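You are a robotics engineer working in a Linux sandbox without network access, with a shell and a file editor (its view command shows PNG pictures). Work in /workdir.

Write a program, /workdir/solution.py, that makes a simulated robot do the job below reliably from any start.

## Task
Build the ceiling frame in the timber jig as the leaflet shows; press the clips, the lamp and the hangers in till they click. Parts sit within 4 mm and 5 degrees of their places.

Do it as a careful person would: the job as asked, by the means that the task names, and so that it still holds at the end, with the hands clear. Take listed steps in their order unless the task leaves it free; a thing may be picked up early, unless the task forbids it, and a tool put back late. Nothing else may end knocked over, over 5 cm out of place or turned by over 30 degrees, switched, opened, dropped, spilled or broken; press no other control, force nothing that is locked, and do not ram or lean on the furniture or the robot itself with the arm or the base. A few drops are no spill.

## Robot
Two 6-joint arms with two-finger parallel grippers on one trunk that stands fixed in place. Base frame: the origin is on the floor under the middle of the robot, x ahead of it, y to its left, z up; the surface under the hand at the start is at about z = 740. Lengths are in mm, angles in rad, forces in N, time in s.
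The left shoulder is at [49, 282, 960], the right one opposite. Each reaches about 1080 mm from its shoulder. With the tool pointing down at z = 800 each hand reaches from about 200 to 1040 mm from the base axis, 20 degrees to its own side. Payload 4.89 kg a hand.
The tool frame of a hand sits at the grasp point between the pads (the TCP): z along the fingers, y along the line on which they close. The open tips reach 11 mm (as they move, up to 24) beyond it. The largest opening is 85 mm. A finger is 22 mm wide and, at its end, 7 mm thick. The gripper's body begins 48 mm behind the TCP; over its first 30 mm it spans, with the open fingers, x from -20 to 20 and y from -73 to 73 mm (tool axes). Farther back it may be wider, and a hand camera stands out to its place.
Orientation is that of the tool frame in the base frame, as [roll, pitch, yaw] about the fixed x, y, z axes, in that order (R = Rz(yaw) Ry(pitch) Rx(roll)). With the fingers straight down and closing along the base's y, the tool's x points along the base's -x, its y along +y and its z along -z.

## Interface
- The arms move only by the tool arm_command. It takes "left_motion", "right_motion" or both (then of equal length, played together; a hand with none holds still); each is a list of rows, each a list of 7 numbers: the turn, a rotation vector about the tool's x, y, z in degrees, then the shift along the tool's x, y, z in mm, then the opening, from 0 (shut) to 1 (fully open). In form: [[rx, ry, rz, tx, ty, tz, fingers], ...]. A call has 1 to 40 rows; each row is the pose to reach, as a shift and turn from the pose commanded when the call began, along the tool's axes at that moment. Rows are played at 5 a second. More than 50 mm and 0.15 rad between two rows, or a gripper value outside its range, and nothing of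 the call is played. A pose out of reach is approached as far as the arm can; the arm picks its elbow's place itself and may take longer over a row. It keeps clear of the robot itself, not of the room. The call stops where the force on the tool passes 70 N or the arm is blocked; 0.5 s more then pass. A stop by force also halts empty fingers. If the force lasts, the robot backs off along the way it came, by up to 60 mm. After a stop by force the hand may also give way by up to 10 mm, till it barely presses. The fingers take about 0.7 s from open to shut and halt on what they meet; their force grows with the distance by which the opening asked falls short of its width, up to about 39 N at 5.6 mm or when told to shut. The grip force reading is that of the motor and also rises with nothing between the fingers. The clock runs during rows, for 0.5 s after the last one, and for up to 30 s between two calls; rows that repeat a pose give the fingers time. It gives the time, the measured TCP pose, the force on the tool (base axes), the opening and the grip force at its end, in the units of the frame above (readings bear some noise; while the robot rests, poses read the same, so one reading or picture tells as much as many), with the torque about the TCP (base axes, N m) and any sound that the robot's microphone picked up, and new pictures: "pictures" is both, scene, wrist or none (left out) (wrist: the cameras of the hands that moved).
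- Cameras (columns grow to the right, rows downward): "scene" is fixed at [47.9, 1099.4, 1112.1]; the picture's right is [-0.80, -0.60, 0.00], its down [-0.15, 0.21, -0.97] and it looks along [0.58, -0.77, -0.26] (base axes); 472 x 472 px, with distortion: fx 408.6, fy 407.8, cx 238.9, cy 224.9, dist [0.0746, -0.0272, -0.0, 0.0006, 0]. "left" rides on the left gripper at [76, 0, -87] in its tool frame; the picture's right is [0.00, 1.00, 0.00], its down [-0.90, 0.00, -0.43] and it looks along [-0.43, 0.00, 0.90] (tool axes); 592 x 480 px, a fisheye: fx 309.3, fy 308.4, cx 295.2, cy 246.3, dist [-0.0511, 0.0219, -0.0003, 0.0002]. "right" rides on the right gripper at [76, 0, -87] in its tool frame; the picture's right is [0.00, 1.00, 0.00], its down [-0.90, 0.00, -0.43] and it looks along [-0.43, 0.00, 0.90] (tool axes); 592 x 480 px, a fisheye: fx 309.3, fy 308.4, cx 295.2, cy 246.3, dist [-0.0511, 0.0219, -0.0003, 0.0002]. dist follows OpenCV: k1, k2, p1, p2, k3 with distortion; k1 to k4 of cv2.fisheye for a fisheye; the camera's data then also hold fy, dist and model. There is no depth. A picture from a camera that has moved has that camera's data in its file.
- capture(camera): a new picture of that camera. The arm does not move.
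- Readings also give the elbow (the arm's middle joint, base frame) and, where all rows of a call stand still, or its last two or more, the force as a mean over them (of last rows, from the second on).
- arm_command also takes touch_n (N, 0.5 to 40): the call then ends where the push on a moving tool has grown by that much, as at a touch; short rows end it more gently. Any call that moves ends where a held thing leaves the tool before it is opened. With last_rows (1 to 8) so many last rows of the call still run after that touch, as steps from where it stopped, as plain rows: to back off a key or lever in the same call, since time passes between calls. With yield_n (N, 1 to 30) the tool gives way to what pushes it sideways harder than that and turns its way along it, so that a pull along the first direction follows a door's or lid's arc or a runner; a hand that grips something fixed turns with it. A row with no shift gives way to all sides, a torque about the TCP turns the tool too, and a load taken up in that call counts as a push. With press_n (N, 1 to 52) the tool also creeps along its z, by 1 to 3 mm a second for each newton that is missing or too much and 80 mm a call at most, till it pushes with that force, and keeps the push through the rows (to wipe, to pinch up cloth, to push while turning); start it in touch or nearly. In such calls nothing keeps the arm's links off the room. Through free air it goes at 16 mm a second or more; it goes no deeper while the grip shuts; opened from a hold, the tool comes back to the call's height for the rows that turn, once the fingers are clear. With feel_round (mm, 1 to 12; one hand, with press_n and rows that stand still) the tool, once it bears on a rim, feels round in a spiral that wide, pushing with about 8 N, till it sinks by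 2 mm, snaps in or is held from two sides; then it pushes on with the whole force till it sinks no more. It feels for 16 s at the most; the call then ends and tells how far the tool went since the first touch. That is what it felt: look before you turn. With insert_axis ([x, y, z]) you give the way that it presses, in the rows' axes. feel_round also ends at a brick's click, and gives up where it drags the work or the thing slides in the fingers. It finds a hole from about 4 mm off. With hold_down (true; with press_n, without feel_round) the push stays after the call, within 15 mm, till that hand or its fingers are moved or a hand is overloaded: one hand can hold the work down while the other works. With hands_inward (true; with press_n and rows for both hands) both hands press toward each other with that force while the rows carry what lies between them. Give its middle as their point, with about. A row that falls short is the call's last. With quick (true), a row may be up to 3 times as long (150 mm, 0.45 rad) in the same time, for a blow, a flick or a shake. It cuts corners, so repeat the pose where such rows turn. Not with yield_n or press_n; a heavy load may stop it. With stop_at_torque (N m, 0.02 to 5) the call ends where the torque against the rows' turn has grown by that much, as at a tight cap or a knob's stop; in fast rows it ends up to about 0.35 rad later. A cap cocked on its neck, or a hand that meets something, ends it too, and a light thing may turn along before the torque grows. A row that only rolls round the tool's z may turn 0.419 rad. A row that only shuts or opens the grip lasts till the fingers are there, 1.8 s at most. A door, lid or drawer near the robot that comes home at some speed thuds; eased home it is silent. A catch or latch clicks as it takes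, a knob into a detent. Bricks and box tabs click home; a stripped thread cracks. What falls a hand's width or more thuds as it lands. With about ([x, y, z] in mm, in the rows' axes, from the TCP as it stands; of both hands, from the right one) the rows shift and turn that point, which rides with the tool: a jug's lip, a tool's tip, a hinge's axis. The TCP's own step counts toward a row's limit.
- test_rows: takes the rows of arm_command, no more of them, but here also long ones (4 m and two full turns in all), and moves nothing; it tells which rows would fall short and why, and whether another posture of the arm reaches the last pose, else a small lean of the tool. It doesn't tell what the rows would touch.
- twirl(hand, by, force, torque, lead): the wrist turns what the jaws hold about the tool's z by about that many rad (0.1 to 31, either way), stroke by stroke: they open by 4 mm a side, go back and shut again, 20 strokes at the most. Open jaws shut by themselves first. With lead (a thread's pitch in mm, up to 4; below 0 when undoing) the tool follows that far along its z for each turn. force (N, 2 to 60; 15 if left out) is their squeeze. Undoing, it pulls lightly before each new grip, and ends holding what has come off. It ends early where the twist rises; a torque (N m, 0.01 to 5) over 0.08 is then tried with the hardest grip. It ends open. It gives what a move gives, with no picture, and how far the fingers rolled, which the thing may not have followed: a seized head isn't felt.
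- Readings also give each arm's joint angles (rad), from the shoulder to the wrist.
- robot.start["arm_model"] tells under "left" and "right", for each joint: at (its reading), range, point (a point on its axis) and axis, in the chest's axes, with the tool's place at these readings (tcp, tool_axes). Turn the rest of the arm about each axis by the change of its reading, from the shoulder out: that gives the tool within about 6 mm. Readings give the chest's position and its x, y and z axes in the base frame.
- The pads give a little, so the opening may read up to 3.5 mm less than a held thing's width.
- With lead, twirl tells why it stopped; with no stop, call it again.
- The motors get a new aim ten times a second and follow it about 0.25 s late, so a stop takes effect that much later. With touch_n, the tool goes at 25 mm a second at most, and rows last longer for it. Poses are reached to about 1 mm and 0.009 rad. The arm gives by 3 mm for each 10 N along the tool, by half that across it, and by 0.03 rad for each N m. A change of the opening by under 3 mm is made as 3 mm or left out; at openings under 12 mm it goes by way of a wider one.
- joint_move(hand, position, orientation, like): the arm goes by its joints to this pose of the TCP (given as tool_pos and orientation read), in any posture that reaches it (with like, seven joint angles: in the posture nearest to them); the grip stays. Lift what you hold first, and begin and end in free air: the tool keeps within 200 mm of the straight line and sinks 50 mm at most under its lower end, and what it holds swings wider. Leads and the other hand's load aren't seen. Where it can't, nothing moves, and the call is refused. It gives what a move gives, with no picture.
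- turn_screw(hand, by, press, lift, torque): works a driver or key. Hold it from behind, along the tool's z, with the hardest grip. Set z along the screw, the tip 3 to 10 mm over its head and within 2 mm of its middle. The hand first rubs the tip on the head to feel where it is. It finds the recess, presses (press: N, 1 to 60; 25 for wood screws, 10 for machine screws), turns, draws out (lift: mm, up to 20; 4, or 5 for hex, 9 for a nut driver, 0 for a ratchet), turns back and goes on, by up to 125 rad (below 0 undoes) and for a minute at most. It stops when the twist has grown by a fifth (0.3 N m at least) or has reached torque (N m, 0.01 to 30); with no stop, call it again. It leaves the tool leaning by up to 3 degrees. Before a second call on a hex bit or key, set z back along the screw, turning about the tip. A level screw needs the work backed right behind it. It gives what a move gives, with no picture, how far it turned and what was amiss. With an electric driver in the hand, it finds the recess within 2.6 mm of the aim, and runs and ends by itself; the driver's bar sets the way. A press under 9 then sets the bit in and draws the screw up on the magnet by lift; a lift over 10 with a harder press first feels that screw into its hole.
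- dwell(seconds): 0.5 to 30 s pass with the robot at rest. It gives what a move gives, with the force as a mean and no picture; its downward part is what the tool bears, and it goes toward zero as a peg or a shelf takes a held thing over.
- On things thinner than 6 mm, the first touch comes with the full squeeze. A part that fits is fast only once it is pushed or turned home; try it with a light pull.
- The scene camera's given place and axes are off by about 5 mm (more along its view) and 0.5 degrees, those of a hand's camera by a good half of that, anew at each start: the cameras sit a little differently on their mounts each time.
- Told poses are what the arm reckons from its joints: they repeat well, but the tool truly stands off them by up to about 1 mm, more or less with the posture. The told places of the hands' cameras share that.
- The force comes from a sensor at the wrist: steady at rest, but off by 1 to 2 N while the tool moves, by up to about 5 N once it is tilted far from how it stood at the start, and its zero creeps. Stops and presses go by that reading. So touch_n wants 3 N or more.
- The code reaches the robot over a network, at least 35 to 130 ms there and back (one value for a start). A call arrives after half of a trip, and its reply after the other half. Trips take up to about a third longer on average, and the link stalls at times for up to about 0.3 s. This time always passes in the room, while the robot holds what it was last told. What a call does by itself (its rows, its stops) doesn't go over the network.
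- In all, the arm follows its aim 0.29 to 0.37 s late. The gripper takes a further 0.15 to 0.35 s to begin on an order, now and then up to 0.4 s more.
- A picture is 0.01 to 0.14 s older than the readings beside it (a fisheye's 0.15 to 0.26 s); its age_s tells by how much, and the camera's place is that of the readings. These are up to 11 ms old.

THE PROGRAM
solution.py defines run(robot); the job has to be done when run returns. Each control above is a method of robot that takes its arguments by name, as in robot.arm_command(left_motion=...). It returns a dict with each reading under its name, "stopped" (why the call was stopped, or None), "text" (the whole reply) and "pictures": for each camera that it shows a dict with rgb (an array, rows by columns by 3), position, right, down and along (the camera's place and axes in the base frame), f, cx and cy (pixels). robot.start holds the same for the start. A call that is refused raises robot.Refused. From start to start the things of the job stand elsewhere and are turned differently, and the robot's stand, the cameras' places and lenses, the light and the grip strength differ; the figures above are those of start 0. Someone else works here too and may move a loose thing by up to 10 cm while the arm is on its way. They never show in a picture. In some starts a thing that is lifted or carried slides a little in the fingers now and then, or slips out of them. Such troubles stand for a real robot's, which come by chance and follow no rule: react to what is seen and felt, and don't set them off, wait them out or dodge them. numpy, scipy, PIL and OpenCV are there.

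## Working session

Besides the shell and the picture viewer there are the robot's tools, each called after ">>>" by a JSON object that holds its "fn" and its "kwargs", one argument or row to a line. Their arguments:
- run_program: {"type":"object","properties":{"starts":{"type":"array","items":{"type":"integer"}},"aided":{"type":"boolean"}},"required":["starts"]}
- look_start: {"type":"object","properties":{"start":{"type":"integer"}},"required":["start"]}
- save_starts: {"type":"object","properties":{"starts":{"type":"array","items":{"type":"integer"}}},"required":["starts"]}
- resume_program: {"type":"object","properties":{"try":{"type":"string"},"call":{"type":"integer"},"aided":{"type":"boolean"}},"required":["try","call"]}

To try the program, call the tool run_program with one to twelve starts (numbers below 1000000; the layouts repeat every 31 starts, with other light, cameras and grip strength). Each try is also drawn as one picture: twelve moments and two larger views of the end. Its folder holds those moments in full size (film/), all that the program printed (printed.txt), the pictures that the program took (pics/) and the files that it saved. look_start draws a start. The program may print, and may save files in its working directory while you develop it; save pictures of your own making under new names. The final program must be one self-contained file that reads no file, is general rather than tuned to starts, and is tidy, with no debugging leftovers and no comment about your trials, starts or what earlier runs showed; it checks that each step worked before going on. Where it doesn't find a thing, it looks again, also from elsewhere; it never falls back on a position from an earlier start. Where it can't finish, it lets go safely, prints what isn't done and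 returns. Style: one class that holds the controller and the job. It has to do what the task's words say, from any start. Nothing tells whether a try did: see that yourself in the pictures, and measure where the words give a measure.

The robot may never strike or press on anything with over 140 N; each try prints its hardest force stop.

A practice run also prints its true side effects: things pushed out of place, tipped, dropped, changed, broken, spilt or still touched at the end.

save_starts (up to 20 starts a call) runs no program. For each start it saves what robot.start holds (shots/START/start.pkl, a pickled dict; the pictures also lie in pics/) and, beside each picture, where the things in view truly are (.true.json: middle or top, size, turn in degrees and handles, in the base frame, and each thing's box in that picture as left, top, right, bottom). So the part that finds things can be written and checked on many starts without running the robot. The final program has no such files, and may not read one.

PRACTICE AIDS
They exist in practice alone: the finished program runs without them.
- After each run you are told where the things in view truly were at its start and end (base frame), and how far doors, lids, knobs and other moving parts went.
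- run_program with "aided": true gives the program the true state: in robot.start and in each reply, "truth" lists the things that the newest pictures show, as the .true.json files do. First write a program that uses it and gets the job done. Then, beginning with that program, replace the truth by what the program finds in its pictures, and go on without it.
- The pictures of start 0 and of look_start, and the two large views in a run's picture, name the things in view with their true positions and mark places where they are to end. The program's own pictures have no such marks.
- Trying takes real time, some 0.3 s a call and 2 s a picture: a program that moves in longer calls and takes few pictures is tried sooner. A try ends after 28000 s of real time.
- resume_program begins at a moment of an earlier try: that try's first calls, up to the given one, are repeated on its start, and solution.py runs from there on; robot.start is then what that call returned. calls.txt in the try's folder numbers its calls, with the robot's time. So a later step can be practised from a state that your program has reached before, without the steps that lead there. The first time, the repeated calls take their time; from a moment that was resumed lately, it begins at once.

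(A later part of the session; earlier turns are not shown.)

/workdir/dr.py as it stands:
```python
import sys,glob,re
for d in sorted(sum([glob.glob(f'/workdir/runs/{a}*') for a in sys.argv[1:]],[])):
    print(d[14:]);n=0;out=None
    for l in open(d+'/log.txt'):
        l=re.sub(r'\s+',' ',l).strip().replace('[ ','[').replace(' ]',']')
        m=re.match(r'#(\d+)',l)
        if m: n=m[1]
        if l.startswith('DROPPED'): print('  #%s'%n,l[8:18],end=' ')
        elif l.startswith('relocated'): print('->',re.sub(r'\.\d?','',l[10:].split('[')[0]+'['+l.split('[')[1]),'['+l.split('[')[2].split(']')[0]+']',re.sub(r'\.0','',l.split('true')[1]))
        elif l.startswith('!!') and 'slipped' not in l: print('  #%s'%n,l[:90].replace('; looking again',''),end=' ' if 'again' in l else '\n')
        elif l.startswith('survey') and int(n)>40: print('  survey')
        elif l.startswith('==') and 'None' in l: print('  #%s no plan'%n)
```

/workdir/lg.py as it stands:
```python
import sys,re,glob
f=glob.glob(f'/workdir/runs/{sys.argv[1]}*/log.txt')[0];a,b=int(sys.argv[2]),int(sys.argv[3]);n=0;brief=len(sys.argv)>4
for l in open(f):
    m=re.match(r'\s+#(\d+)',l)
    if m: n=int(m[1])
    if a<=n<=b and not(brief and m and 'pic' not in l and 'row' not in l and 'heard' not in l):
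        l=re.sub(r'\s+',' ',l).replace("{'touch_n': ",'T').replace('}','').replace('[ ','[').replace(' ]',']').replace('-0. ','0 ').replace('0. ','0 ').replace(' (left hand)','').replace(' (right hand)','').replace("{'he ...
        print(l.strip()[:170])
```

>>> {"fn": "run_program", "kwargs": {
  "starts": [150,151,153,154,155,156],
  "aided": true
}}

```text
start 150: the program ran to its end; ended at 857 s after 337 calls; force stops 0; side effects: none; picture: runs/026_start150/film.png
truly, at the start (base frame, mm): long channel middle [720.0, 372.0, 753.0], turned -1.0 degrees; blue-ended channel middle [689.0, 683.0, 753.0], turned 1.0 degrees; long channel middle [735.0, 501.0, 753.0], turned 159.0 degrees; blue-ended channel middle [663.0, -70.0, 753.0], turned -4.0 degrees; lamp bracket middle [804.0, -191.0, 753.0], turned -73.0 degrees; cross clip middle [587.0, -167.0, 760.0], turned -105.0 degrees; cross clip middle [591.0, -319.0, 760.0], turned 138.0 degrees; ceiling hanger middle [989.0, 542.0, 756.0], turned 47.0 degrees; cross clip middle [690.0, -199.0, 760.0], turned -81.0 degrees; cross clip middle [735.0, -361.0, 760.0], turned -119.0 degrees; ceiling hanger middle [969.0, -174.0, 756.0], turned 18.0 degrees; spot lamp middle [877.0, -329.0, 767.0], turned 91.0 degrees
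truly, at the end (base frame, mm): long channel middle [805.0, 151.0, 765.0], turned -90.0 degrees; blue-ended channel middle [734.0, 75.0, 792.0], turned 0.0 degrees; long channel middle [665.0, 150.0, 765.0], turned -90.0 degrees; blue-ended channel middle [735.0, 225.0, 792.0], turned 0.0 degrees; lamp bracket middle [735.0, 151.0, 783.0], turned 90.0 degrees; cross clip middle [665.0, 75.0, 788.0], turned 90.0 degrees; cross clip middle [805.0, 76.0, 788.0], turned -90.0 degrees; ceiling hanger middle [735.0, 225.0, 852.0], turned 179.0 degrees; cross clip middle [805.0, 226.0, 788.0], turned 90.0 degrees; cross clip middle [665.0, 225.0, 788.0], turned -90.0 degrees; ceiling hanger middle [734.0, 75.0, 852.0], turned 180.0 degrees; spot lamp middle [735.0, 151.0, 795.0], turned -150.0 degrees
#23 long channel: the part is not where it was; looking again
#72 blue-ended channel: the part slipped out of the fingers; looking again
#122 cross clip: the part slipped out of the fingers; looking again
#200 cross clip: the part slipped out of the fingers; looking again
#275 ceiling hanger: the part slipped out of the fingers; looking again

start 151: the program ran to its end; ended at 1934 s after 665 calls; force stops 0; side effects: cf hanger0 on the floor; picture: runs/026_start151/film.png
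truly, at the start (base frame, mm): long channel middle [824.0, 421.0, 753.0], turned -1.0 degrees; blue-ended channel middle [739.0, 666.0, 753.0], turned 160.0 degrees; long channel middle [757.0, 538.0, 753.0], turned 1.0 degrees; blue-ended channel middle [738.0, -22.0, 753.0], turned -1.0 degrees; lamp bracket middle [876.0, -116.0, 753.0], turned -89.0 degrees; cross clip middle [923.0, -232.0, 760.0], turned -10.0 degrees; cross clip middle [853.0, -345.0, 760.0], turned -49.0 degrees; ceiling hanger middle [1045.0, 658.0, 756.0], turned 135.0 degrees; cross clip middle [647.0, -342.0, 760.0], turned 129.0 degrees; cross clip middle [645.0, -192.0, 760.0], turned -94.0 degrees; ceiling hanger middle [752.0, -117.0, 756.0], turned -106.0 degrees; spot lamp middle [784.0, -218.0, 767.0], turned 125.0 degrees
truly, at the end (base frame, mm): long channel middle [855.0, 200.0, 765.0], turned -90.0 degrees; blue-ended channel middle [786.0, 275.0, 792.0], turned 180.0 degrees; long channel middle [715.0, 200.0, 765.0], turned 90.0 degrees; blue-ended channel middle [785.0, 125.0, 792.0], turned 0.0 degrees; lamp bracket middle [786.0, 201.0, 783.0], turned -90.0 degrees; cross clip middle [855.0, 275.0, 788.0], turned 90.0 degrees; cross clip middle [855.0, 125.0, 788.0], turned -90.0 degrees; ceiling hanger middle [403.0, 574.0, 16.0], turned 140.0 degrees; cross clip middle [715.0, 275.0, 788.0], turned -90.0 degrees; cross clip middle [715.0, 125.0, 788.0], turned -90.0 degrees; ceiling hanger middle [785.0, 125.0, 852.0], turned 180.0 degrees; spot lamp middle [786.0, 201.0, 795.0], turned 126.0 degrees
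#46 long channel: the part slipped out of the fingers; looking again
#154 cross clip: the part slipped out of the fingers; looking again
#207 lamp bracket: the part slipped out of the fingers; looking again
#226 lamp bracket: the part slipped out of the fingers; looking again
#237 spot lamp: the part is not where it was; looking again
#279 ceiling hanger: the part slipped out of the fingers; looking again
#332 ceiling hanger: the part slipped out of the fingers; looking again
#664 Stopped: a ceiling hanger could not be seated. Not done: ceiling hanger

start 153: the program ran to its end; ended at 1015 s after 394 calls; force stops 0; side effects: none; picture: runs/026_start153/film.png
truly, at the start (base frame, mm): long channel middle [804.0, 416.0, 753.0], turned -5.0 degrees; blue-ended channel middle [686.0, 679.0, 753.0], turned -131.0 degrees; long channel middle [775.0, 522.0, 753.0], turned 0.0 degrees; blue-ended channel middle [719.0, -24.0, 753.0], turned -7.0 degrees; lamp bracket middle [905.0, -157.0, 753.0], turned -95.0 degrees; cross clip middle [693.0, -265.0, 760.0], turned -130.0 degrees; cross clip middle [605.0, -271.0, 760.0], turned 97.0 degrees; ceiling hanger middle [939.0, 672.0, 756.0], turned 167.0 degrees; cross clip middle [673.0, -130.0, 760.0], turned 143.0 degrees; cross clip middle [803.0, -277.0, 760.0], turned -95.0 degrees; ceiling hanger middle [948.0, 21.0, 756.0], turned 72.0 degrees; spot lamp middle [944.0, -269.0, 767.0], turned -95.0 degrees
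truly, at the end (base frame, mm): long channel middle [855.0, 200.0, 765.0], turned -90.0 degrees; blue-ended channel middle [785.0, 275.0, 792.0], turned -180.0 degrees; long channel middle [715.0, 200.0, 765.0], turned 90.0 degrees; blue-ended channel middle [784.0, 125.0, 792.0], turned 0.0 degrees; lamp bracket middle [785.0, 199.0, 783.0], turned -90.0 degrees; cross clip middle [855.0, 125.0, 788.0], turned 89.0 degrees; cross clip middle [855.0, 275.0, 788.0], turned -90.0 degrees; ceiling hanger middle [784.0, 125.0, 852.0], turned -179.0 degrees; cross clip middle [716.0, 275.0, 788.0], turned -90.0 degrees; cross clip middle [715.0, 125.0, 788.0], turned -90.0 degrees; ceiling hanger middle [785.0, 275.0, 852.0], turned 180.0 degrees; spot lamp middle [785.0, 199.0, 795.0], turned -129.0 degrees
#30 long channel: the part slipped out of the fingers; looking again
#47 long channel: the part slipped out of the fingers; looking again
#84 long channel: the part slipped out of the fingers; looking again
#149 cross clip: the part slipped out of the fingers; looking again
#225 cross clip: the part slipped out of the fingers; looking again
#244 cross clip: the part slipped out of the fingers; looking again
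#362 ceiling hanger: the part is not where it was; looking again

start 154: the program ran to its end; ended at 1026 s after 381 calls; force stops 0; side effects: none; picture: runs/026_start154/film.png
truly, at the start (base frame, mm): long channel middle [678.0, 265.0, 753.0], turned -2.0 degrees; blue-ended channel middle [948.0, 512.0, 753.0], turned -85.0 degrees; long channel middle [729.0, 508.0, 753.0], turned 101.0 degrees; blue-ended channel middle [613.0, -184.0, 753.0], turned 1.0 degrees; lamp bracket middle [843.0, -299.0, 753.0], turned -90.0 degrees; cross clip middle [585.0, -284.0, 760.0], turned 58.0 degrees; cross clip middle [637.0, -421.0, 760.0], turned -103.0 degrees; ceiling hanger middle [596.0, 479.0, 756.0], turned 76.0 degrees; cross clip middle [681.0, -303.0, 760.0], turned 92.0 degrees; cross clip middle [784.0, -510.0, 760.0], turned 19.0 degrees; ceiling hanger middle [843.0, -153.0, 756.0], turned 47.0 degrees; spot lamp middle [1002.0, -205.0, 767.0], turned 95.0 degrees
truly, at the end (base frame, mm): long channel middle [615.0, 51.0, 765.0], turned 90.0 degrees; blue-ended channel middle [684.0, -25.0, 792.0], turned 180.0 degrees; long channel middle [755.0, 50.0, 765.0], turned -90.0 degrees; blue-ended channel middle [684.0, 126.0, 792.0], turned 180.0 degrees; lamp bracket middle [684.0, 51.0, 783.0], turned -90.0 degrees; cross clip middle [755.0, 125.0, 788.0], turned 90.0 degrees; cross clip middle [755.0, -25.0, 788.0], turned -90.0 degrees; ceiling hanger middle [684.0, -25.0, 852.0], turned -180.0 degrees; cross clip middle [615.0, 126.0, 788.0], turned 90.0 degrees; cross clip middle [615.0, -24.0, 788.0], turned 90.0 degrees; ceiling hanger middle [684.0, 126.0, 852.0], turned -180.0 degrees; spot lamp middle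 [684.0, 51.0, 795.0], turned 172.0 degrees
#46 long channel: the part slipped out of the fingers; looking again
#212 lamp bracket: the part slipped out of the fingers; looking again
#290 spot lamp: the part slipped out of the fingers; looking again
#353 ceiling hanger: the part slipped out of the fingers; looking again

start 155: the program ran to its end; ended at 789 s after 334 calls; force stops 0; side effects: none; picture: runs/026_start155/film.png
truly, at the start (base frame, mm): long channel middle [884.0, 568.0, 753.0], turned 109.0 degrees; blue-ended channel middle [616.0, 589.0, 753.0], turned 136.0 degrees; long channel middle [570.0, 414.0, 753.0], turned 1.0 degrees; blue-ended channel middle [583.0, -120.0, 753.0], turned 177.0 degrees; lamp bracket middle [652.0, -261.0, 753.0], turned 99.0 degrees; cross clip middle [430.0, -210.0, 760.0], turned -1.0 degrees; cross clip middle [447.0, -391.0, 760.0], turned 167.0 degrees; ceiling hanger middle [605.0, 326.0, 756.0], turned -15.0 degrees; cross clip middle [519.0, -254.0, 760.0], turned -70.0 degrees; cross clip middle [625.0, -390.0, 760.0], turned 84.0 degrees; ceiling hanger middle [812.0, -113.0, 756.0], turned -12.0 degrees; spot lamp middle [795.0, -327.0, 767.0], turned 83.0 degrees; leaflet middle [873.0, 173.0, 873.0], turned -89.0 degrees
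truly, at the end (base frame, mm): long channel middle [655.0, 100.0, 765.0], turned -90.0 degrees; blue-ended channel middle [584.0, 25.0, 792.0], turned 180.0 degrees; long channel middle [515.0, 100.0, 765.0], turned 90.0 degrees; blue-ended channel middle [584.0, 175.0, 792.0], turned -180.0 degrees; lamp bracket middle [584.0, 100.0, 783.0], turned 90.0 degrees; cross clip middle [655.0, 175.0, 788.0], turned 90.0 degrees; cross clip middle [515.0, 25.0, 788.0], turned -90.0 degrees; ceiling hanger middle [584.0, 25.0, 852.0], turned 180.0 degrees; cross clip middle [655.0, 25.0, 788.0], turned 90.0 degrees; cross clip middle [515.0, 175.0, 788.0], turned 90.0 degrees; ceiling hanger middle [584.0, 175.0, 852.0], turned 180.0 degrees; spot lamp middle [584.0, 100.0, 795.0], turned -169.0 degrees
#47 long channel: the part slipped out of the fingers; looking again
#64 long channel: the part slipped out of the fingers; looking again
#209 cross clip: the part slipped out of the fingers; looking again
#246 lamp bracket: the part slipped out of the fingers; looking again

start 156: the program ran to its end; ended at 2093 s after 711 calls; force stops 0; side effects: none; picture: runs/026_start156/film.png
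truly, at the start (base frame, mm): long channel middle [647.0, 329.0, 753.0], turned -4.0 degrees; blue-ended channel middle [755.0, 585.0, 753.0], turned -75.0 degrees; long channel middle [956.0, 498.0, 753.0], turned 67.0 degrees; blue-ended channel middle [648.0, -114.0, 753.0], turned -1.0 degrees; lamp bracket middle [932.0, -263.0, 753.0], turned -50.0 degrees; cross clip middle [647.0, -430.0, 760.0], turned 69.0 degrees; cross clip middle [532.0, -366.0, 760.0], turned 36.0 degrees; ceiling hanger middle [611.0, 638.0, 756.0], turned -1.0 degrees; cross clip middle [649.0, -225.0, 760.0], turned -162.0 degrees; cross clip middle [946.0, -378.0, 760.0], turned 160.0 degrees; ceiling hanger middle [836.0, -147.0, 756.0], turned -75.0 degrees; spot lamp middle [540.0, -237.0, 767.0], turned -118.0 degrees
truly, at the end (base frame, mm): long channel middle [616.0, 101.0, 765.0], turned -90.0 degrees; blue-ended channel middle [684.0, 25.0, 792.0], turned 180.0 degrees; long channel middle [755.0, 100.0, 765.0], turned -90.0 degrees; blue-ended channel middle [686.0, 175.0, 792.0], turned 0.0 degrees; lamp bracket middle [685.0, 101.0, 783.0], turned -90.0 degrees; cross clip middle [755.0, 25.0, 788.0], turned -90.0 degrees; cross clip middle [755.0, 175.0, 788.0], turned 90.0 degrees; ceiling hanger middle [686.0, 175.0, 852.0], turned 180.0 degrees; cross clip middle [616.0, 176.0, 788.0], turned -90.0 degrees; cross clip middle [616.0, 26.0, 788.0], turned 90.0 degrees; ceiling hanger middle [684.0, 25.0, 852.0], turned 180.0 degrees; spot lamp middle [685.0, 101.0, 795.0], turned 159.0 degrees
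#27 long channel: the part slipped out of the fingers; looking again
#44 long channel: the part slipped out of the fingers; looking again
#62 long channel: the part slipped out of the fingers; looking again
#80 long channel: the part slipped out of the fingers; looking again
#98 long channel: the part slipped out of the fingers; looking again
#110 long channel: the fingers met something; looking again
#122 long channel: the fingers met something; looking again
#152 long channel: the part slipped out of the fingers; looking again
#249 cross clip: the part is not where it was; looking again
#277 cross clip: the part is not where it was; looking again
#294 cross clip: the part slipped out of the fingers; looking again
#375 cross clip: the part slipped out of the fingers; looking again
#393 cross clip: the part slipped out of the fingers; looking again
#470 lamp bracket: the part slipped out of the fingers; looking again
#487 lamp bracket: the part slipped out of the fingers; looking again
#523 spot lamp: the part slipped out of the fingers; looking again
#547 spot lamp: the part slipped out of the fingers; looking again
#571 spot lamp: the part slipped out of the fingers; looking again
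#650 ceiling hanger: the part slipped out of the fingers; looking again
#664 ceiling hanger: the part slipped out of the fingers; looking again
```

```bash
cd /workdir; python dr.py 026 | cut -c1-150 | uniq | grep -v "^-> False\|survey\|no plan" | awk '/^0/{print;next} !/\[-?0. -?0. 1.\]/ || /!!/' | head -50; python lg.py 026_start151 270 336 b | grep -v "fit jig\| pic \|inhand\|askew" | cut -c1-150; python lg.py 026_start151 329 332 | cut -c1-150
```

```text
026_start150
  #23 !! long channel: the part is not where it was -> True [789 477 753]  [-0. 0. 1.]  [([789, 477, 753], 0)]
  #70 blue-ended -> True [735 92 800]  [-0. 0.3 1.]  [([735, 92, 801], 18)]
  #120 cross clip -> True [590 -143 766]  [-0. 1. 0.]  [([591, -142, 767], 90), ([690, -199, 760], 0)]
  #198 cross clip -> True [743 -14 765]  [0.2 -0. 1.]  [([743, -14, 766], 11)]
026_start151
  #152 cross clip -> True [674 -100 759]  [0. 0. -1.]  [([674, -101, 760], 180)]
  #205 lamp brack -> True [821 32 767]  [-0.5 -0. 0.9]  [([821, 32, 768], 28)]
  #237 !! spot lamp: the part is not where it was -> True [824 -193 766]  [-1. -0. 0.1]  [([825, -194, 766], 83)]
  #330 ceiling ha -> False [641 112 740]  [-0.7 0.3 0.6]  []
  #664 !! Stopped: a ceiling hanger could not be seated. Not done: ceiling hanger
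026_start153
  #45 long chann -> True [811 230 781]  [0. 1. -0.]  [([811, 231, 782], 90), ([715, 199, 765], 0)]
  #147 cross clip -> True [730 248 796]  [0.5 0.6 0.7]  [([730, 247, 797], 50)]
  #223 cross clip -> True [825 76 799]  [0.2 -0.5 0.8]  [([825, 77, 800], 36)]
  #242 cross clip -> True [850 123 808]  [0.1 0. 1.]  [([850, 124, 809], 8)]
  #362 !! ceiling hanger: the part is not where it was -> True [713 -170 756]  [-1. -0. 0.]  [([713, -171, 756], 90)]
026_start154
  #44 long chann -> True [652 276 770]  [-0. -1. 0.]  [([652, 276, 770], 90)]
  #351 ceiling ha -> True [620 -240 756]  [-1. 0. 0.]  [([620, -241, 756], 90)]
026_start155
026_start156
  #42 long chann -> True [752 377 753]  [-0. 0. -1.]  [([751, 378, 753], 180)]
  #60 long chann -> True [745 -285 766]  [-0.1 0.1 1.]  [([745, -286, 767], 6)]
  #78 long chann -> True [642 -169 766]  [-0. -0.5 0.9]  [([643, -169, 767], 31)]
  #110 !! long channel: the fingers met something -> True [707 -290 753]  [0. 0. 1.]  [([708, -289, 753], 0)]
  #122 !! long channel: the fingers met something -> True [707 -290 753]  [0. -0. 1.]  [([708, -289, 753], 0)]
  #249 !! cross clip: the part is not where it was -> True [637 -240 759]  [0. -0. 1.]  [([638, -239, 760], 0)]
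  #277 !! cross clip: the part is not where it was -> True [651 -438 759]  [-0. -0. 1.]  [([652, -438, 760], 0)]
  #292 cross clip -> True [610 -46 776]  [0.3 -0.6 0.7]  [([610, -45, 777], 44)]
-> True [610 -45 776]  [-0.3 0.6 0.7]  [([610, -45, 777], 44)]
  #391 cross clip -> True [754 155 798]  [-0.2 -0.3 0.9]  [([755, 157, 799], 22)]
  #521 spot lamp  -> True [628 -202 775]  [-0. 0. -1.]  [([628, -201, 775], 180)]
  #545 spot lamp  -> True [573 -195 766]  [-1. 0. 0.1]  [([574, -194, 766], 83)]
-> True [619 99 799]  [0.2 0.8 0.5]  [([620, 101, 800], 57)]
  #648 ceiling ha -> True [582 600 756]  [-1. -0. 0.]  [([582, 601, 756], 90)]
-> True [604 590 756]  [-1. -0. 0.]  [([604, 592, 756], 90)]
fit spot l [1. -0.4 0 0 0 0.] e0.68 c0.81 sh0.86
* seated [1. -0.4 0 0 0 0.] 0.68
== ceiling hanger direct right cost 4.9 from [751.7 -116.1 756.] to [785.1 124.7 792.3] tilt 45,45
* close [-0.1 1. 0.4 1.1 0 -0.] 0.94 1.02
HELD true [-18.2 0.9 -3.7] mine [-18.1 0.1 -3.3] tilt 90 90 yaw -133.0 19
DROPPED ceiling hanger row 33
!! ceiling hanger: the part slipped out of the fingers; looking again
relocated True [785.3 124.1 853.3] [0 0 1.] true [([785.0, 124.0, 853.0], 0)]
== ceiling hanger direct left cost 3.6 from [785.3 124.1 853.3] to [785.1 124.7 792.3] tilt 30,30
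* close [0.3 -0.4 0.2 0.1 -0.1 -0.4] 0.73 0.73
HELD true [-11.8 0.8 -8.] mine [-12.2 0.1 -7.7] tilt 1 1 yaw 179.0 -1
HELD true [-12.3 1.3 -7.6] mine [-12.1 0.2 -7.7] tilt 0 0 yaw 180.0 0
#301 t806 l 9 T6 [778.8 123.9 840.8] F [-0.2 1.9 -0.3] w 31.9 row 9: touch
* touch [0.4 -0.1 0.8]
#303 t809 l 3 [778.6 124. 839.6] F [-3.4 2.9 21.2] w 31.9 'snap'
fit ceilin [0.2 -0.2 0 0 0 -0.] e0.76 c0.79 sh1.00
* seated [0.2 -0.2 0 0 0 -0.] 0.76
== ceiling hanger RELAY left cost 28.5 from [1045.5 657.9 756.] to [620 29.9 756.] tilt 33,33
* close [-0.1 -1.1 0.1 -0.2 0 -0.] 0.78 0.99
HELD true [-22.6 -0.3 4.6] mine [-22.3 0 5.8] tilt 90 90 yaw 137.0 -98
HELD true [-23.1 -0.5 5.8] mine [-22.3 0 5.8] tilt 90 90 yaw 158.0 -23
#320 t873 l 10 T4 [616.5 -47.2 771.3] F [0.1 1.1 0.2] w 5.5 row 7: touch
== ceiling hanger direct left cost 4.9 from [620 -30 756.] to [785.5 274.7 792.3] tilt 45,45
* close [0.1 0.8 1.3 0 0 -0.] 0.92 1.01
HELD true [-16.8 0.4 -2.5] mine [-17.3 0.1 -3.1] tilt 90 90 yaw 120.0 -167
DROPPED ceiling hanger row 10
#332 t903 l 1 [630.2 125.5 889.6] F [-0.3 -0.7 -0.4] w 0.0 'thud'
!! ceiling hanger: the part slipped out of the fingers; looking again
#329 t897 l 2 [620.6 -16.4 816.2] F [0.9 -0.2 -2.3] w 31.9
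#330 pic 83
inhand [0 0.1 0.5 0 0 0.2] e0.89
HELD true [-16.8 0.4 -2.5] mine [-17.3 0.1 -3.1] tilt 90 90 yaw 120.0 -167
DROPPED ceiling hanger row 10
#332 t903 l 1 [630.2 125.5 889.6] F [-0.3 -0.7 -0.4] w 0.0 'thud'
!! ceiling hanger: the part slipped out of the fingers; looking again
```

```bash
cd /workdir && ls && wc -l src/*.py && cat mk.py
```

```text
__pycache__
b_arm_dev.py
base.py
cal0.pkl
crop.py
dims.pkl
dims.py
dims2.py
dr.py
dv.py
dv2.py
e1.py
ed.py
exp.py
exp1.py
geo.py
held.py
hooks.py
lg.py
mem.py
mk.py
mont.py
o1
o2
old_geom.py
pics
runs
sh.py
shots
sm.py
solution.py
src
src_c5a
src_c6a
src_c7a
src_c8a
st.py
start0
summ.py
summ.txt
t1.py
t10.py
t11.py
t12.py
t13.py
t14.py
t15.py
t16.py
t17.py
t18.py
t19.py
t2.py
t20.py
t21.py
t22.py
t23.py
t24.py
t25.py
t26.py
t27.py
t28.py
t29.py
t3.py
t30.py
t31.py
t32.py
t33.py
t34.py
t35.py
t36.py
t37.py
t4.py
t40.py
t41.py
t42.py
t43.py
t44.py
t45.py
t46.py
t47.py
t48.py
t5.py
t50.py
t51.py
t52.py
t53.py
t54.py
t55.py
t56.py
t57.py
t58.py
t59.py
t6.py
t60.py
t61.py
t62.py
t63.py
t64.py
t65.py
t66.py
t67.py
t68.py
t69.py
t7.py
t70.py
t71.py
t72.py
t73.py
t74.py
t75.py
t76.py
t8.py
t80.py
t81.py
t82.py
t83.py
t84.py
t9.py
v
  134 src/a_geom.py
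   51 src/b_arm.py
  192 src/c_parts.py
  656 src/d_vision.py
  278 src/e_plan.py
  450 src/f_job.py
 1761 total
import glob,sys
s=''.join(open(f).read() for f in sorted(glob.glob('/workdir/src/[a-z]_*.py')))
import os
if len(sys.argv)>1: s+='\nDROP='+os.environ.get('DROP','None')+'\nRESUME=%r\n'%(sys.argv[2] if len(sys.argv)>2 else None)+open('/workdir/hooks.py').read()
else: s=''.join(l for l in s.splitlines(True) if 'self.note(' not in l)
open('/workdir/solution.py','w').write(s)
```

```bash
cd /workdir && cat src/e_plan.py
```

```text
# ---------------------------------------------------------------- planning

HOVER = 55.0  # the hand looks at a part from this far above its grasp


def raised(poses, height):
    return shift(z=height) @ poses


def backed(tools, distance):
    """Tool poses drawn back as nearly upward as the jaws allow."""
    jaws = tools[..., :3, 1]
    result = tools.copy()
    result[..., :3, 3] += distance * unit(UP - jaws * jaws[..., 2:])
    return result


def clearance(hand, poses, balls, things):
    """For each tool pose, the least gap from the balls and the arm to any thing; -1 if the pose is not allowed."""
    poses = np.reshape(poses, (-1, 4, 4))
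    _, allowed, skeleton = posture(hand, poses)
    points = np.hstack([balls[:, :3] @ poses[:, :3, :3].transpose(0, 2, 1) + poses[:, None, :3, 3], skeleton])
    radii = np.broadcast_to(np.r_[balls[:, 3], np.full(skeleton.shape[1], 60.0)], points.shape[:2])
    allowed &= (points[..., 2] - radii).min(axis=1) > TABLE + 1.5
    allowed &= (np.linalg.norm(skeleton[:, :5, :2], axis=2) > 260).all(axis=1)  # clear of the trunk
    gaps = np.full(points.shape[:2], 30.0)
    for thing in things:
        local, corners = apply(inverse(thing.pose), points), thing.kind.bulk.corners
        reach = radii + thing.kind.berth
        near = np.maximum(corners.min(axis=0) - local, local - corners.max(axis=0)).max(axis=2) < reach + 30
        if near.any():
            gaps[near] = np.minimum(gaps[near], distances(thing.kind, local[near]) - reach[near])
    return np.where(allowed, gaps.min(axis=1), -1.0)


def between(hand, start, end, stride):
    """Poses from start to end on a straight line, turning the way that the arm's joints allow."""
    first, last = posture(hand, [start, end])[0]
    change = last - first
    swing = np.abs(change[[0, 4, 5]]).sum() + abs(change[1] + change[2] - change[3])
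    by_joints = apart(start, end)[1] > 20 or abs(change[5]) > 2
    turning = swing if by_joints else np.radians(apart(start, end)[1])
    count = int(max(np.linalg.norm(end[:3, 3] - start[:3, 3]) / stride, turning / 0.13)) + 1
    poses = []
    for share in np.arange(1, count + 1) / count:
        pose = (tool_axes(hand, first + change * share) if by_joints
                else start @ nudge(as_nudge(inverse(start) @ end) * share))
        pose[:3, 3] = start[:3, 3] + (end[:3, 3] - start[:3, 3]) * share
        poses.append(pose)
    return poses


def halfway(hand, start, end, share, position):
    """A pose at this position that has made a share of the turn from start to end."""
    first, last = posture(hand, [start, end])[0]
    return shift(*position) @ tool_axes(hand, first + (last - first) * share)


def route(hand, start, end, balls, things, stride):
    """A free way between two poses: straight if possible, else over or round what is in the way; or None."""
    a, b = start[:3, 3], end[:3, 3]
    ways = [[]] + [[raised(start, max(top - a[2], 0)), raised(end, max(top - b[2], 0))]
                   for top in max(a[2], b[2]) + np.array([0, 25, 50, 90, 140, 220])]
    chance = np.random.default_rng(0)
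    home = SHOULDER * (1, 1 if hand == "left" else -1, 1) + (450, 0, 0)
    for _ in range(150):
        shares = np.sort(chance.choice([0, 0.5, 1], 2))
        spots = [spot + (home - spot) * chance.uniform(0, 0.7) * (1, chance.uniform(), 0)
                 + chance.uniform(-1, 1, 3) * (30, 60, 0) + UP * chance.choice([0, 30, 60, 120, 200])
                 for spot in (a, b)]
        ways.append([halfway(hand, start, end, share, spot) for share, spot in zip(shares, spots)])

    def length(way):
        return np.linalg.norm(np.diff([pose[:3, 3] for pose in [start, *way, end]], axis=0) * (1, 1, 1.5), axis=1).sum()
    ends = clearance(hand, [start, end], balls, things).clip(0)
    for margin in (18.0, 6.0):
        for way in sorted(ways, key=length):
            stops = [start, *way, end]
            poses = np.array([pose for here, there in zip(stops, stops[1:]) if max(apart(here, there)) > 0.01
                              for pose in between(hand, here, there, stride)] or [end])
            if posture(hand, poses)[1].all():
                needed = np.min([gap - 1 + 0.15 * np.linalg.norm(poses[:, :3, 3] - spot, axis=1)
                                 for gap, spot in zip(ends, (a, b))], axis=0).clip(None, margin)
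                if all((clearance(hand, poses[k::3], balls, things) >= needed[k::3]).all()
                       for k in range(min(3, len(poses)))):
                    return list(poses)
    return None


def lookouts(hand, spot, yaw, things):
    """Free poses from which a hand, turned by so many degrees, sees a spot; the best first."""
    heading = np.degrees(np.arctan2(*(spot - SHOULDER * (1, 1 if hand == "left" else -1, 1))[1::-1]))
    poses = np.array([shift(*spot) @ turn("z", heading) @ turn("y", -lean) @ turn("x", yaw / 4) @ shift(z=distance)
                      @ turn("z", yaw) @ DOWN for lean in (0, 15, 30, 45, 60) for distance in (160, 210, 280)])
    return poses[clearance(hand, poses, hand_balls(FULL_OPENING), things) > 25]


def strain(hand, tools):
    """How awkward tool poses are for an arm; inf if out of reach, on the spot or hovering, or if far from level."""
    flat = tools.reshape(-1, 4, 4)
    cost = np.where((np.abs(flat[:, 2, 1]) < 0.72) & (flat[:, 2, 2] < -0.2), 0.0, np.inf)
    usable = flat[cost == 0]
    extra = (np.degrees(np.arccos(-usable[:, 2, 2].clip(-1, 1))) / 40) ** 2 + 18 * np.abs(usable[:, 2, 1])
    for height in (0, HOVER + 15):
        joints = posture(hand, backed(usable, height))[0]
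        slack = np.minimum(joints - JOINT_LOW, JOINT_HIGH - joints).min(axis=1)
        extra += np.where(slack > 0.08, 0.05 / slack.clip(0.08), np.inf)
    cost[cost == 0] = extra
    return cost.reshape(tools.shape[:-2])


def access(hand, tool, width, things, extras=(24, 14, 9)):
    """The cost of coming down to a grasp between other things, and the opening that leaves the most room."""
    poses = np.array([backed(tool, height) for height in (0, 12, 28, HOVER)])
    best = (np.inf, width + extras[-1])
    if clearance(hand, poses, hand_balls(round(width)), things).min() > 1:
        for extra in extras:
            opening = min(round(width + extra), FULL_OPENING)
            gap = min(clearance(hand, poses, hand_balls(opening), things).min(), (opening - width) * 0.75)
            if gap > 1:
                best = min(best, (12 / gap, opening))
            if gap > 8:
                break
    return best


def cheapest(costs, check, limit=60):
    """The entry of a cost table that is least once the slow, further cost of check(index) is added."""
    best = (np.inf, None)
    for flat in np.argsort(costs, axis=None)[:limit]:
        index = np.unravel_index(flat, costs.shape)
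        if costs[index] + 2.5 >= best[0]:
            break
        total = costs[index] + check(index)
        if total < best[0]:
            best = (total, index)
    return best


def grasp_costs(part, poses, seating):
    """For each hand, pose and grasp, how awkward it is to hold the part there."""
    grasps = part.kind.grasps
    costs = np.array([strain(hand, poses[:, None] @ [grasp.pose for grasp in grasps]) for hand in HANDS])
    return costs + [grasp.cost / 2 if grasp.firm or not seating else np.inf for grasp in grasps]


def picks(part, pose, things, barred=()):
    """For each hand and grasp, the cost of taking a part from a pose."""
    costs = grasp_costs(part, pose[None], False)[:, 0]
    for side, k in np.argwhere(np.isfinite(costs)):
        grasp = part.kind.grasps[k]
        cost = np.inf if (side, k) in barred else access(HANDS[side], pose @ grasp.pose, grasp.width, things)[0]
        costs[side, k] += cost
    return costs


def transfer(part, taking, ends, things, seating):
    """The best way to bring a part to one of some poses with one grasp, given the costs of taking it; or None."""
    grasps = part.kind.grasps

    def check(index):
        side, end, k = index
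        return access(HANDS[side], ends[end] @ grasps[k].pose, grasps[k].width, things, (14, 9))[0]
    cost, index = cheapest(taking[:, None] + grasp_costs(part, ends, seating), check, 200)
    if index is None:
        return None
    side, end, k = index
    return Record(cost=cost, part=part, hand=HANDS[side], grasp=grasps[k], end=ends[end], key=(side, k), direct=seating)


def free_spots(part, things, top, count=8):
    """Open places on the table for setting a part down, the best for both arms first."""
    spots = np.array([(x, y, TABLE + 10) for x in range(350, 1000, 30) for y in range(-450, 700, 30)], float)
    gaps = np.min([distances(thing.kind, apply(inverse(thing.pose), spots)) for thing in things], axis=0)
    gaps = np.minimum(gaps, -beyond(top, spots)) - min(part.kind.radius, 65)
    reach = np.hypot(spots[:, 0] - SHOULDER[0], np.abs(spots[:, 1]) + SHOULDER[1])
    costs = np.where(gaps > 5, (reach - 700).clip(0) / 50 + (60 - gaps).clip(0) / 12, np.inf)
    chosen = []
    while len(chosen) < count and np.isfinite(costs.min()):
        chosen.append(spots[costs.argmin()])
        costs[np.linalg.norm(spots - chosen[-1], axis=1) < 80] = np.inf
    return chosen


def steady_rests(sort):
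    return sort.rests[:1] + [rest for rest in sort.rests[1:] if np.abs(rest[2, :3]).max() > 0.999]


def rests_at(part, spot, things, top, rests=None):
    """The poses in which a part can be set down at a spot."""
    poses = []
    for rest, yaw in itertools.product(rests or steady_rests(part.kind), range(0, 360, 30)):
        pose = shift(*spot[:2]) @ turn("z", yaw) @ rest
        points = apply(pose, part.kind.bulk.points)
        if beyond(top, points).max() < -15 and all(distances(thing.kind, apply(inverse(thing.pose), points)).min() > 12
                                                   for thing in things):
            poses.append(pose)
    return np.array(poses).reshape(-1, 4, 4)


def resting_places(held, things, top):
    """The poses in which a part can be set down with the present hold, the easiest first."""
    results = []
    for spot in free_spots(held.part, things, top):
        poses = rests_at(held.part, spot, things, top)
        tools = poses @ inverse(held.offset)
        costs = strain(held.hand, tools) + [apart(pose, held.part.pose)[0] / 100 for pose in poses]
        cost, index = cheapest(costs, lambda k: access(held.hand, tools[k], held.grasp.width, things, (14, 9))[0], 8)
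        results += [(cost, poses[index])] if index else []
    return [pose for _, pose in sorted(results, key=lambda result: result[0])]


def relay(part, taking, ends, things, top):
    """The first of two transfers that bring a part to its seat by way of a spot on the table, or None."""
    best, seating = None, grasp_costs(part, ends, True).min(axis=1)
    for spot in free_spots(part, things, top):
        poses = rests_at(part, spot, things, top)
        there = grasp_costs(part, poses, False)
        rough = sum((there + other[:, None]).min(axis=(0, 2), initial=np.inf) for other in (taking, seating))
        for k in np.argsort(rough)[:min(3, np.isfinite(rough).sum())]:
            first = transfer(part, taking, poses[k:k + 1], things, False)
            second = first and transfer(part, picks(part, poses[k], things), ends, things, True)
            if second and (best is None or first.cost + second.cost < best.cost):
                first.cost += second.cost
                best = first
        if best and best.cost < 12 + taking.min():
            break
    return best


def righting(part, taking, things, top):
    """A transfer that sets an overturned part down more upright or else so that it tips upright; or None."""
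    sort = part.kind
    tipping = [[grounded(sort.body, turn(axis, side * tilt) @ shift(*-sort.middle))
                for axis in "xy" for side in (1, -1)] for tilt in (25, 50, 65)]
    for rests in [steady_rests(sort)] + tipping:
        rests = [rest for rest in rests if rest[2, 2] > part.pose[2, 2] + 0.5]
        for spot in free_spots(part, things, top) if rests else []:
            plan = transfer(part, taking, rests_at(part, spot, things, top, rests), things, False)
            if plan:
                return plan
    return None


def strokes(part, things, top):
    """The shifts by which a part can slide on the table to a more open or a nearer spot, the best first."""
    points, results = apply(part.pose, part.kind.bulk.points), []
    for heading in range(0, 360, 20):
        stroke = turn("z", heading)[:3, 0] * 90
        swept = points + np.linspace(0, stroke, 7)[:, None]
        gaps = np.min([distances(thing.kind, apply(inverse(thing.pose), swept)) for thing in things]
                      + [-beyond(top, swept)], axis=(0, 2))
        x, y, _ = centre(part) + stroke
        if gaps[1:].min() > min(gaps[0], 10):
            results.append((max(np.hypot(x - SHOULDER[0], abs(y) - SHOULDER[1]), 880) - min(gaps[-1], 60), stroke))
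    return [stroke for _, stroke in sorted(results, key=lambda result: result[0])]


def drag_way(part, things, top):
    """How shut fingertips can draw a part along by its top: the hand, its pose there and the stroke; or None."""
    stoutest = apply(part.pose, max(part.kind.bulk.pieces, key=lambda piece: np.ptp(piece, axis=0).prod()))
    spot = np.r_[stoutest.mean(axis=0)[:2], stoutest[:, 2].max()]
    tools = np.array([shift(*spot) @ turn("z", heading) @ turn("y", tilt) @ DOWN
                      @ shift(11 * np.sign(tilt), 0, -tip_reach(0))
                      for heading in range(0, 360, 20) for tilt in range(-60, 61, 15)])
    costs = np.array([strain(hand, tools) for hand in HANDS])
    for stroke in strokes(part, things, top):
        def check(index):
            poses = [shift(*stroke * share + UP * height) @ tools[index[1]]
                     for share in (0, 0.5, 1) for height in (0, 40)]
            gap = clearance(HANDS[index[0]], poses, hand_balls(0), things).min()
            return 30 / gap if gap > 3 else np.inf
        index = cheapest(costs, check)[1]
        if index:
            return HANDS[index[0]], tools[index[1]], stroke
    return None
```

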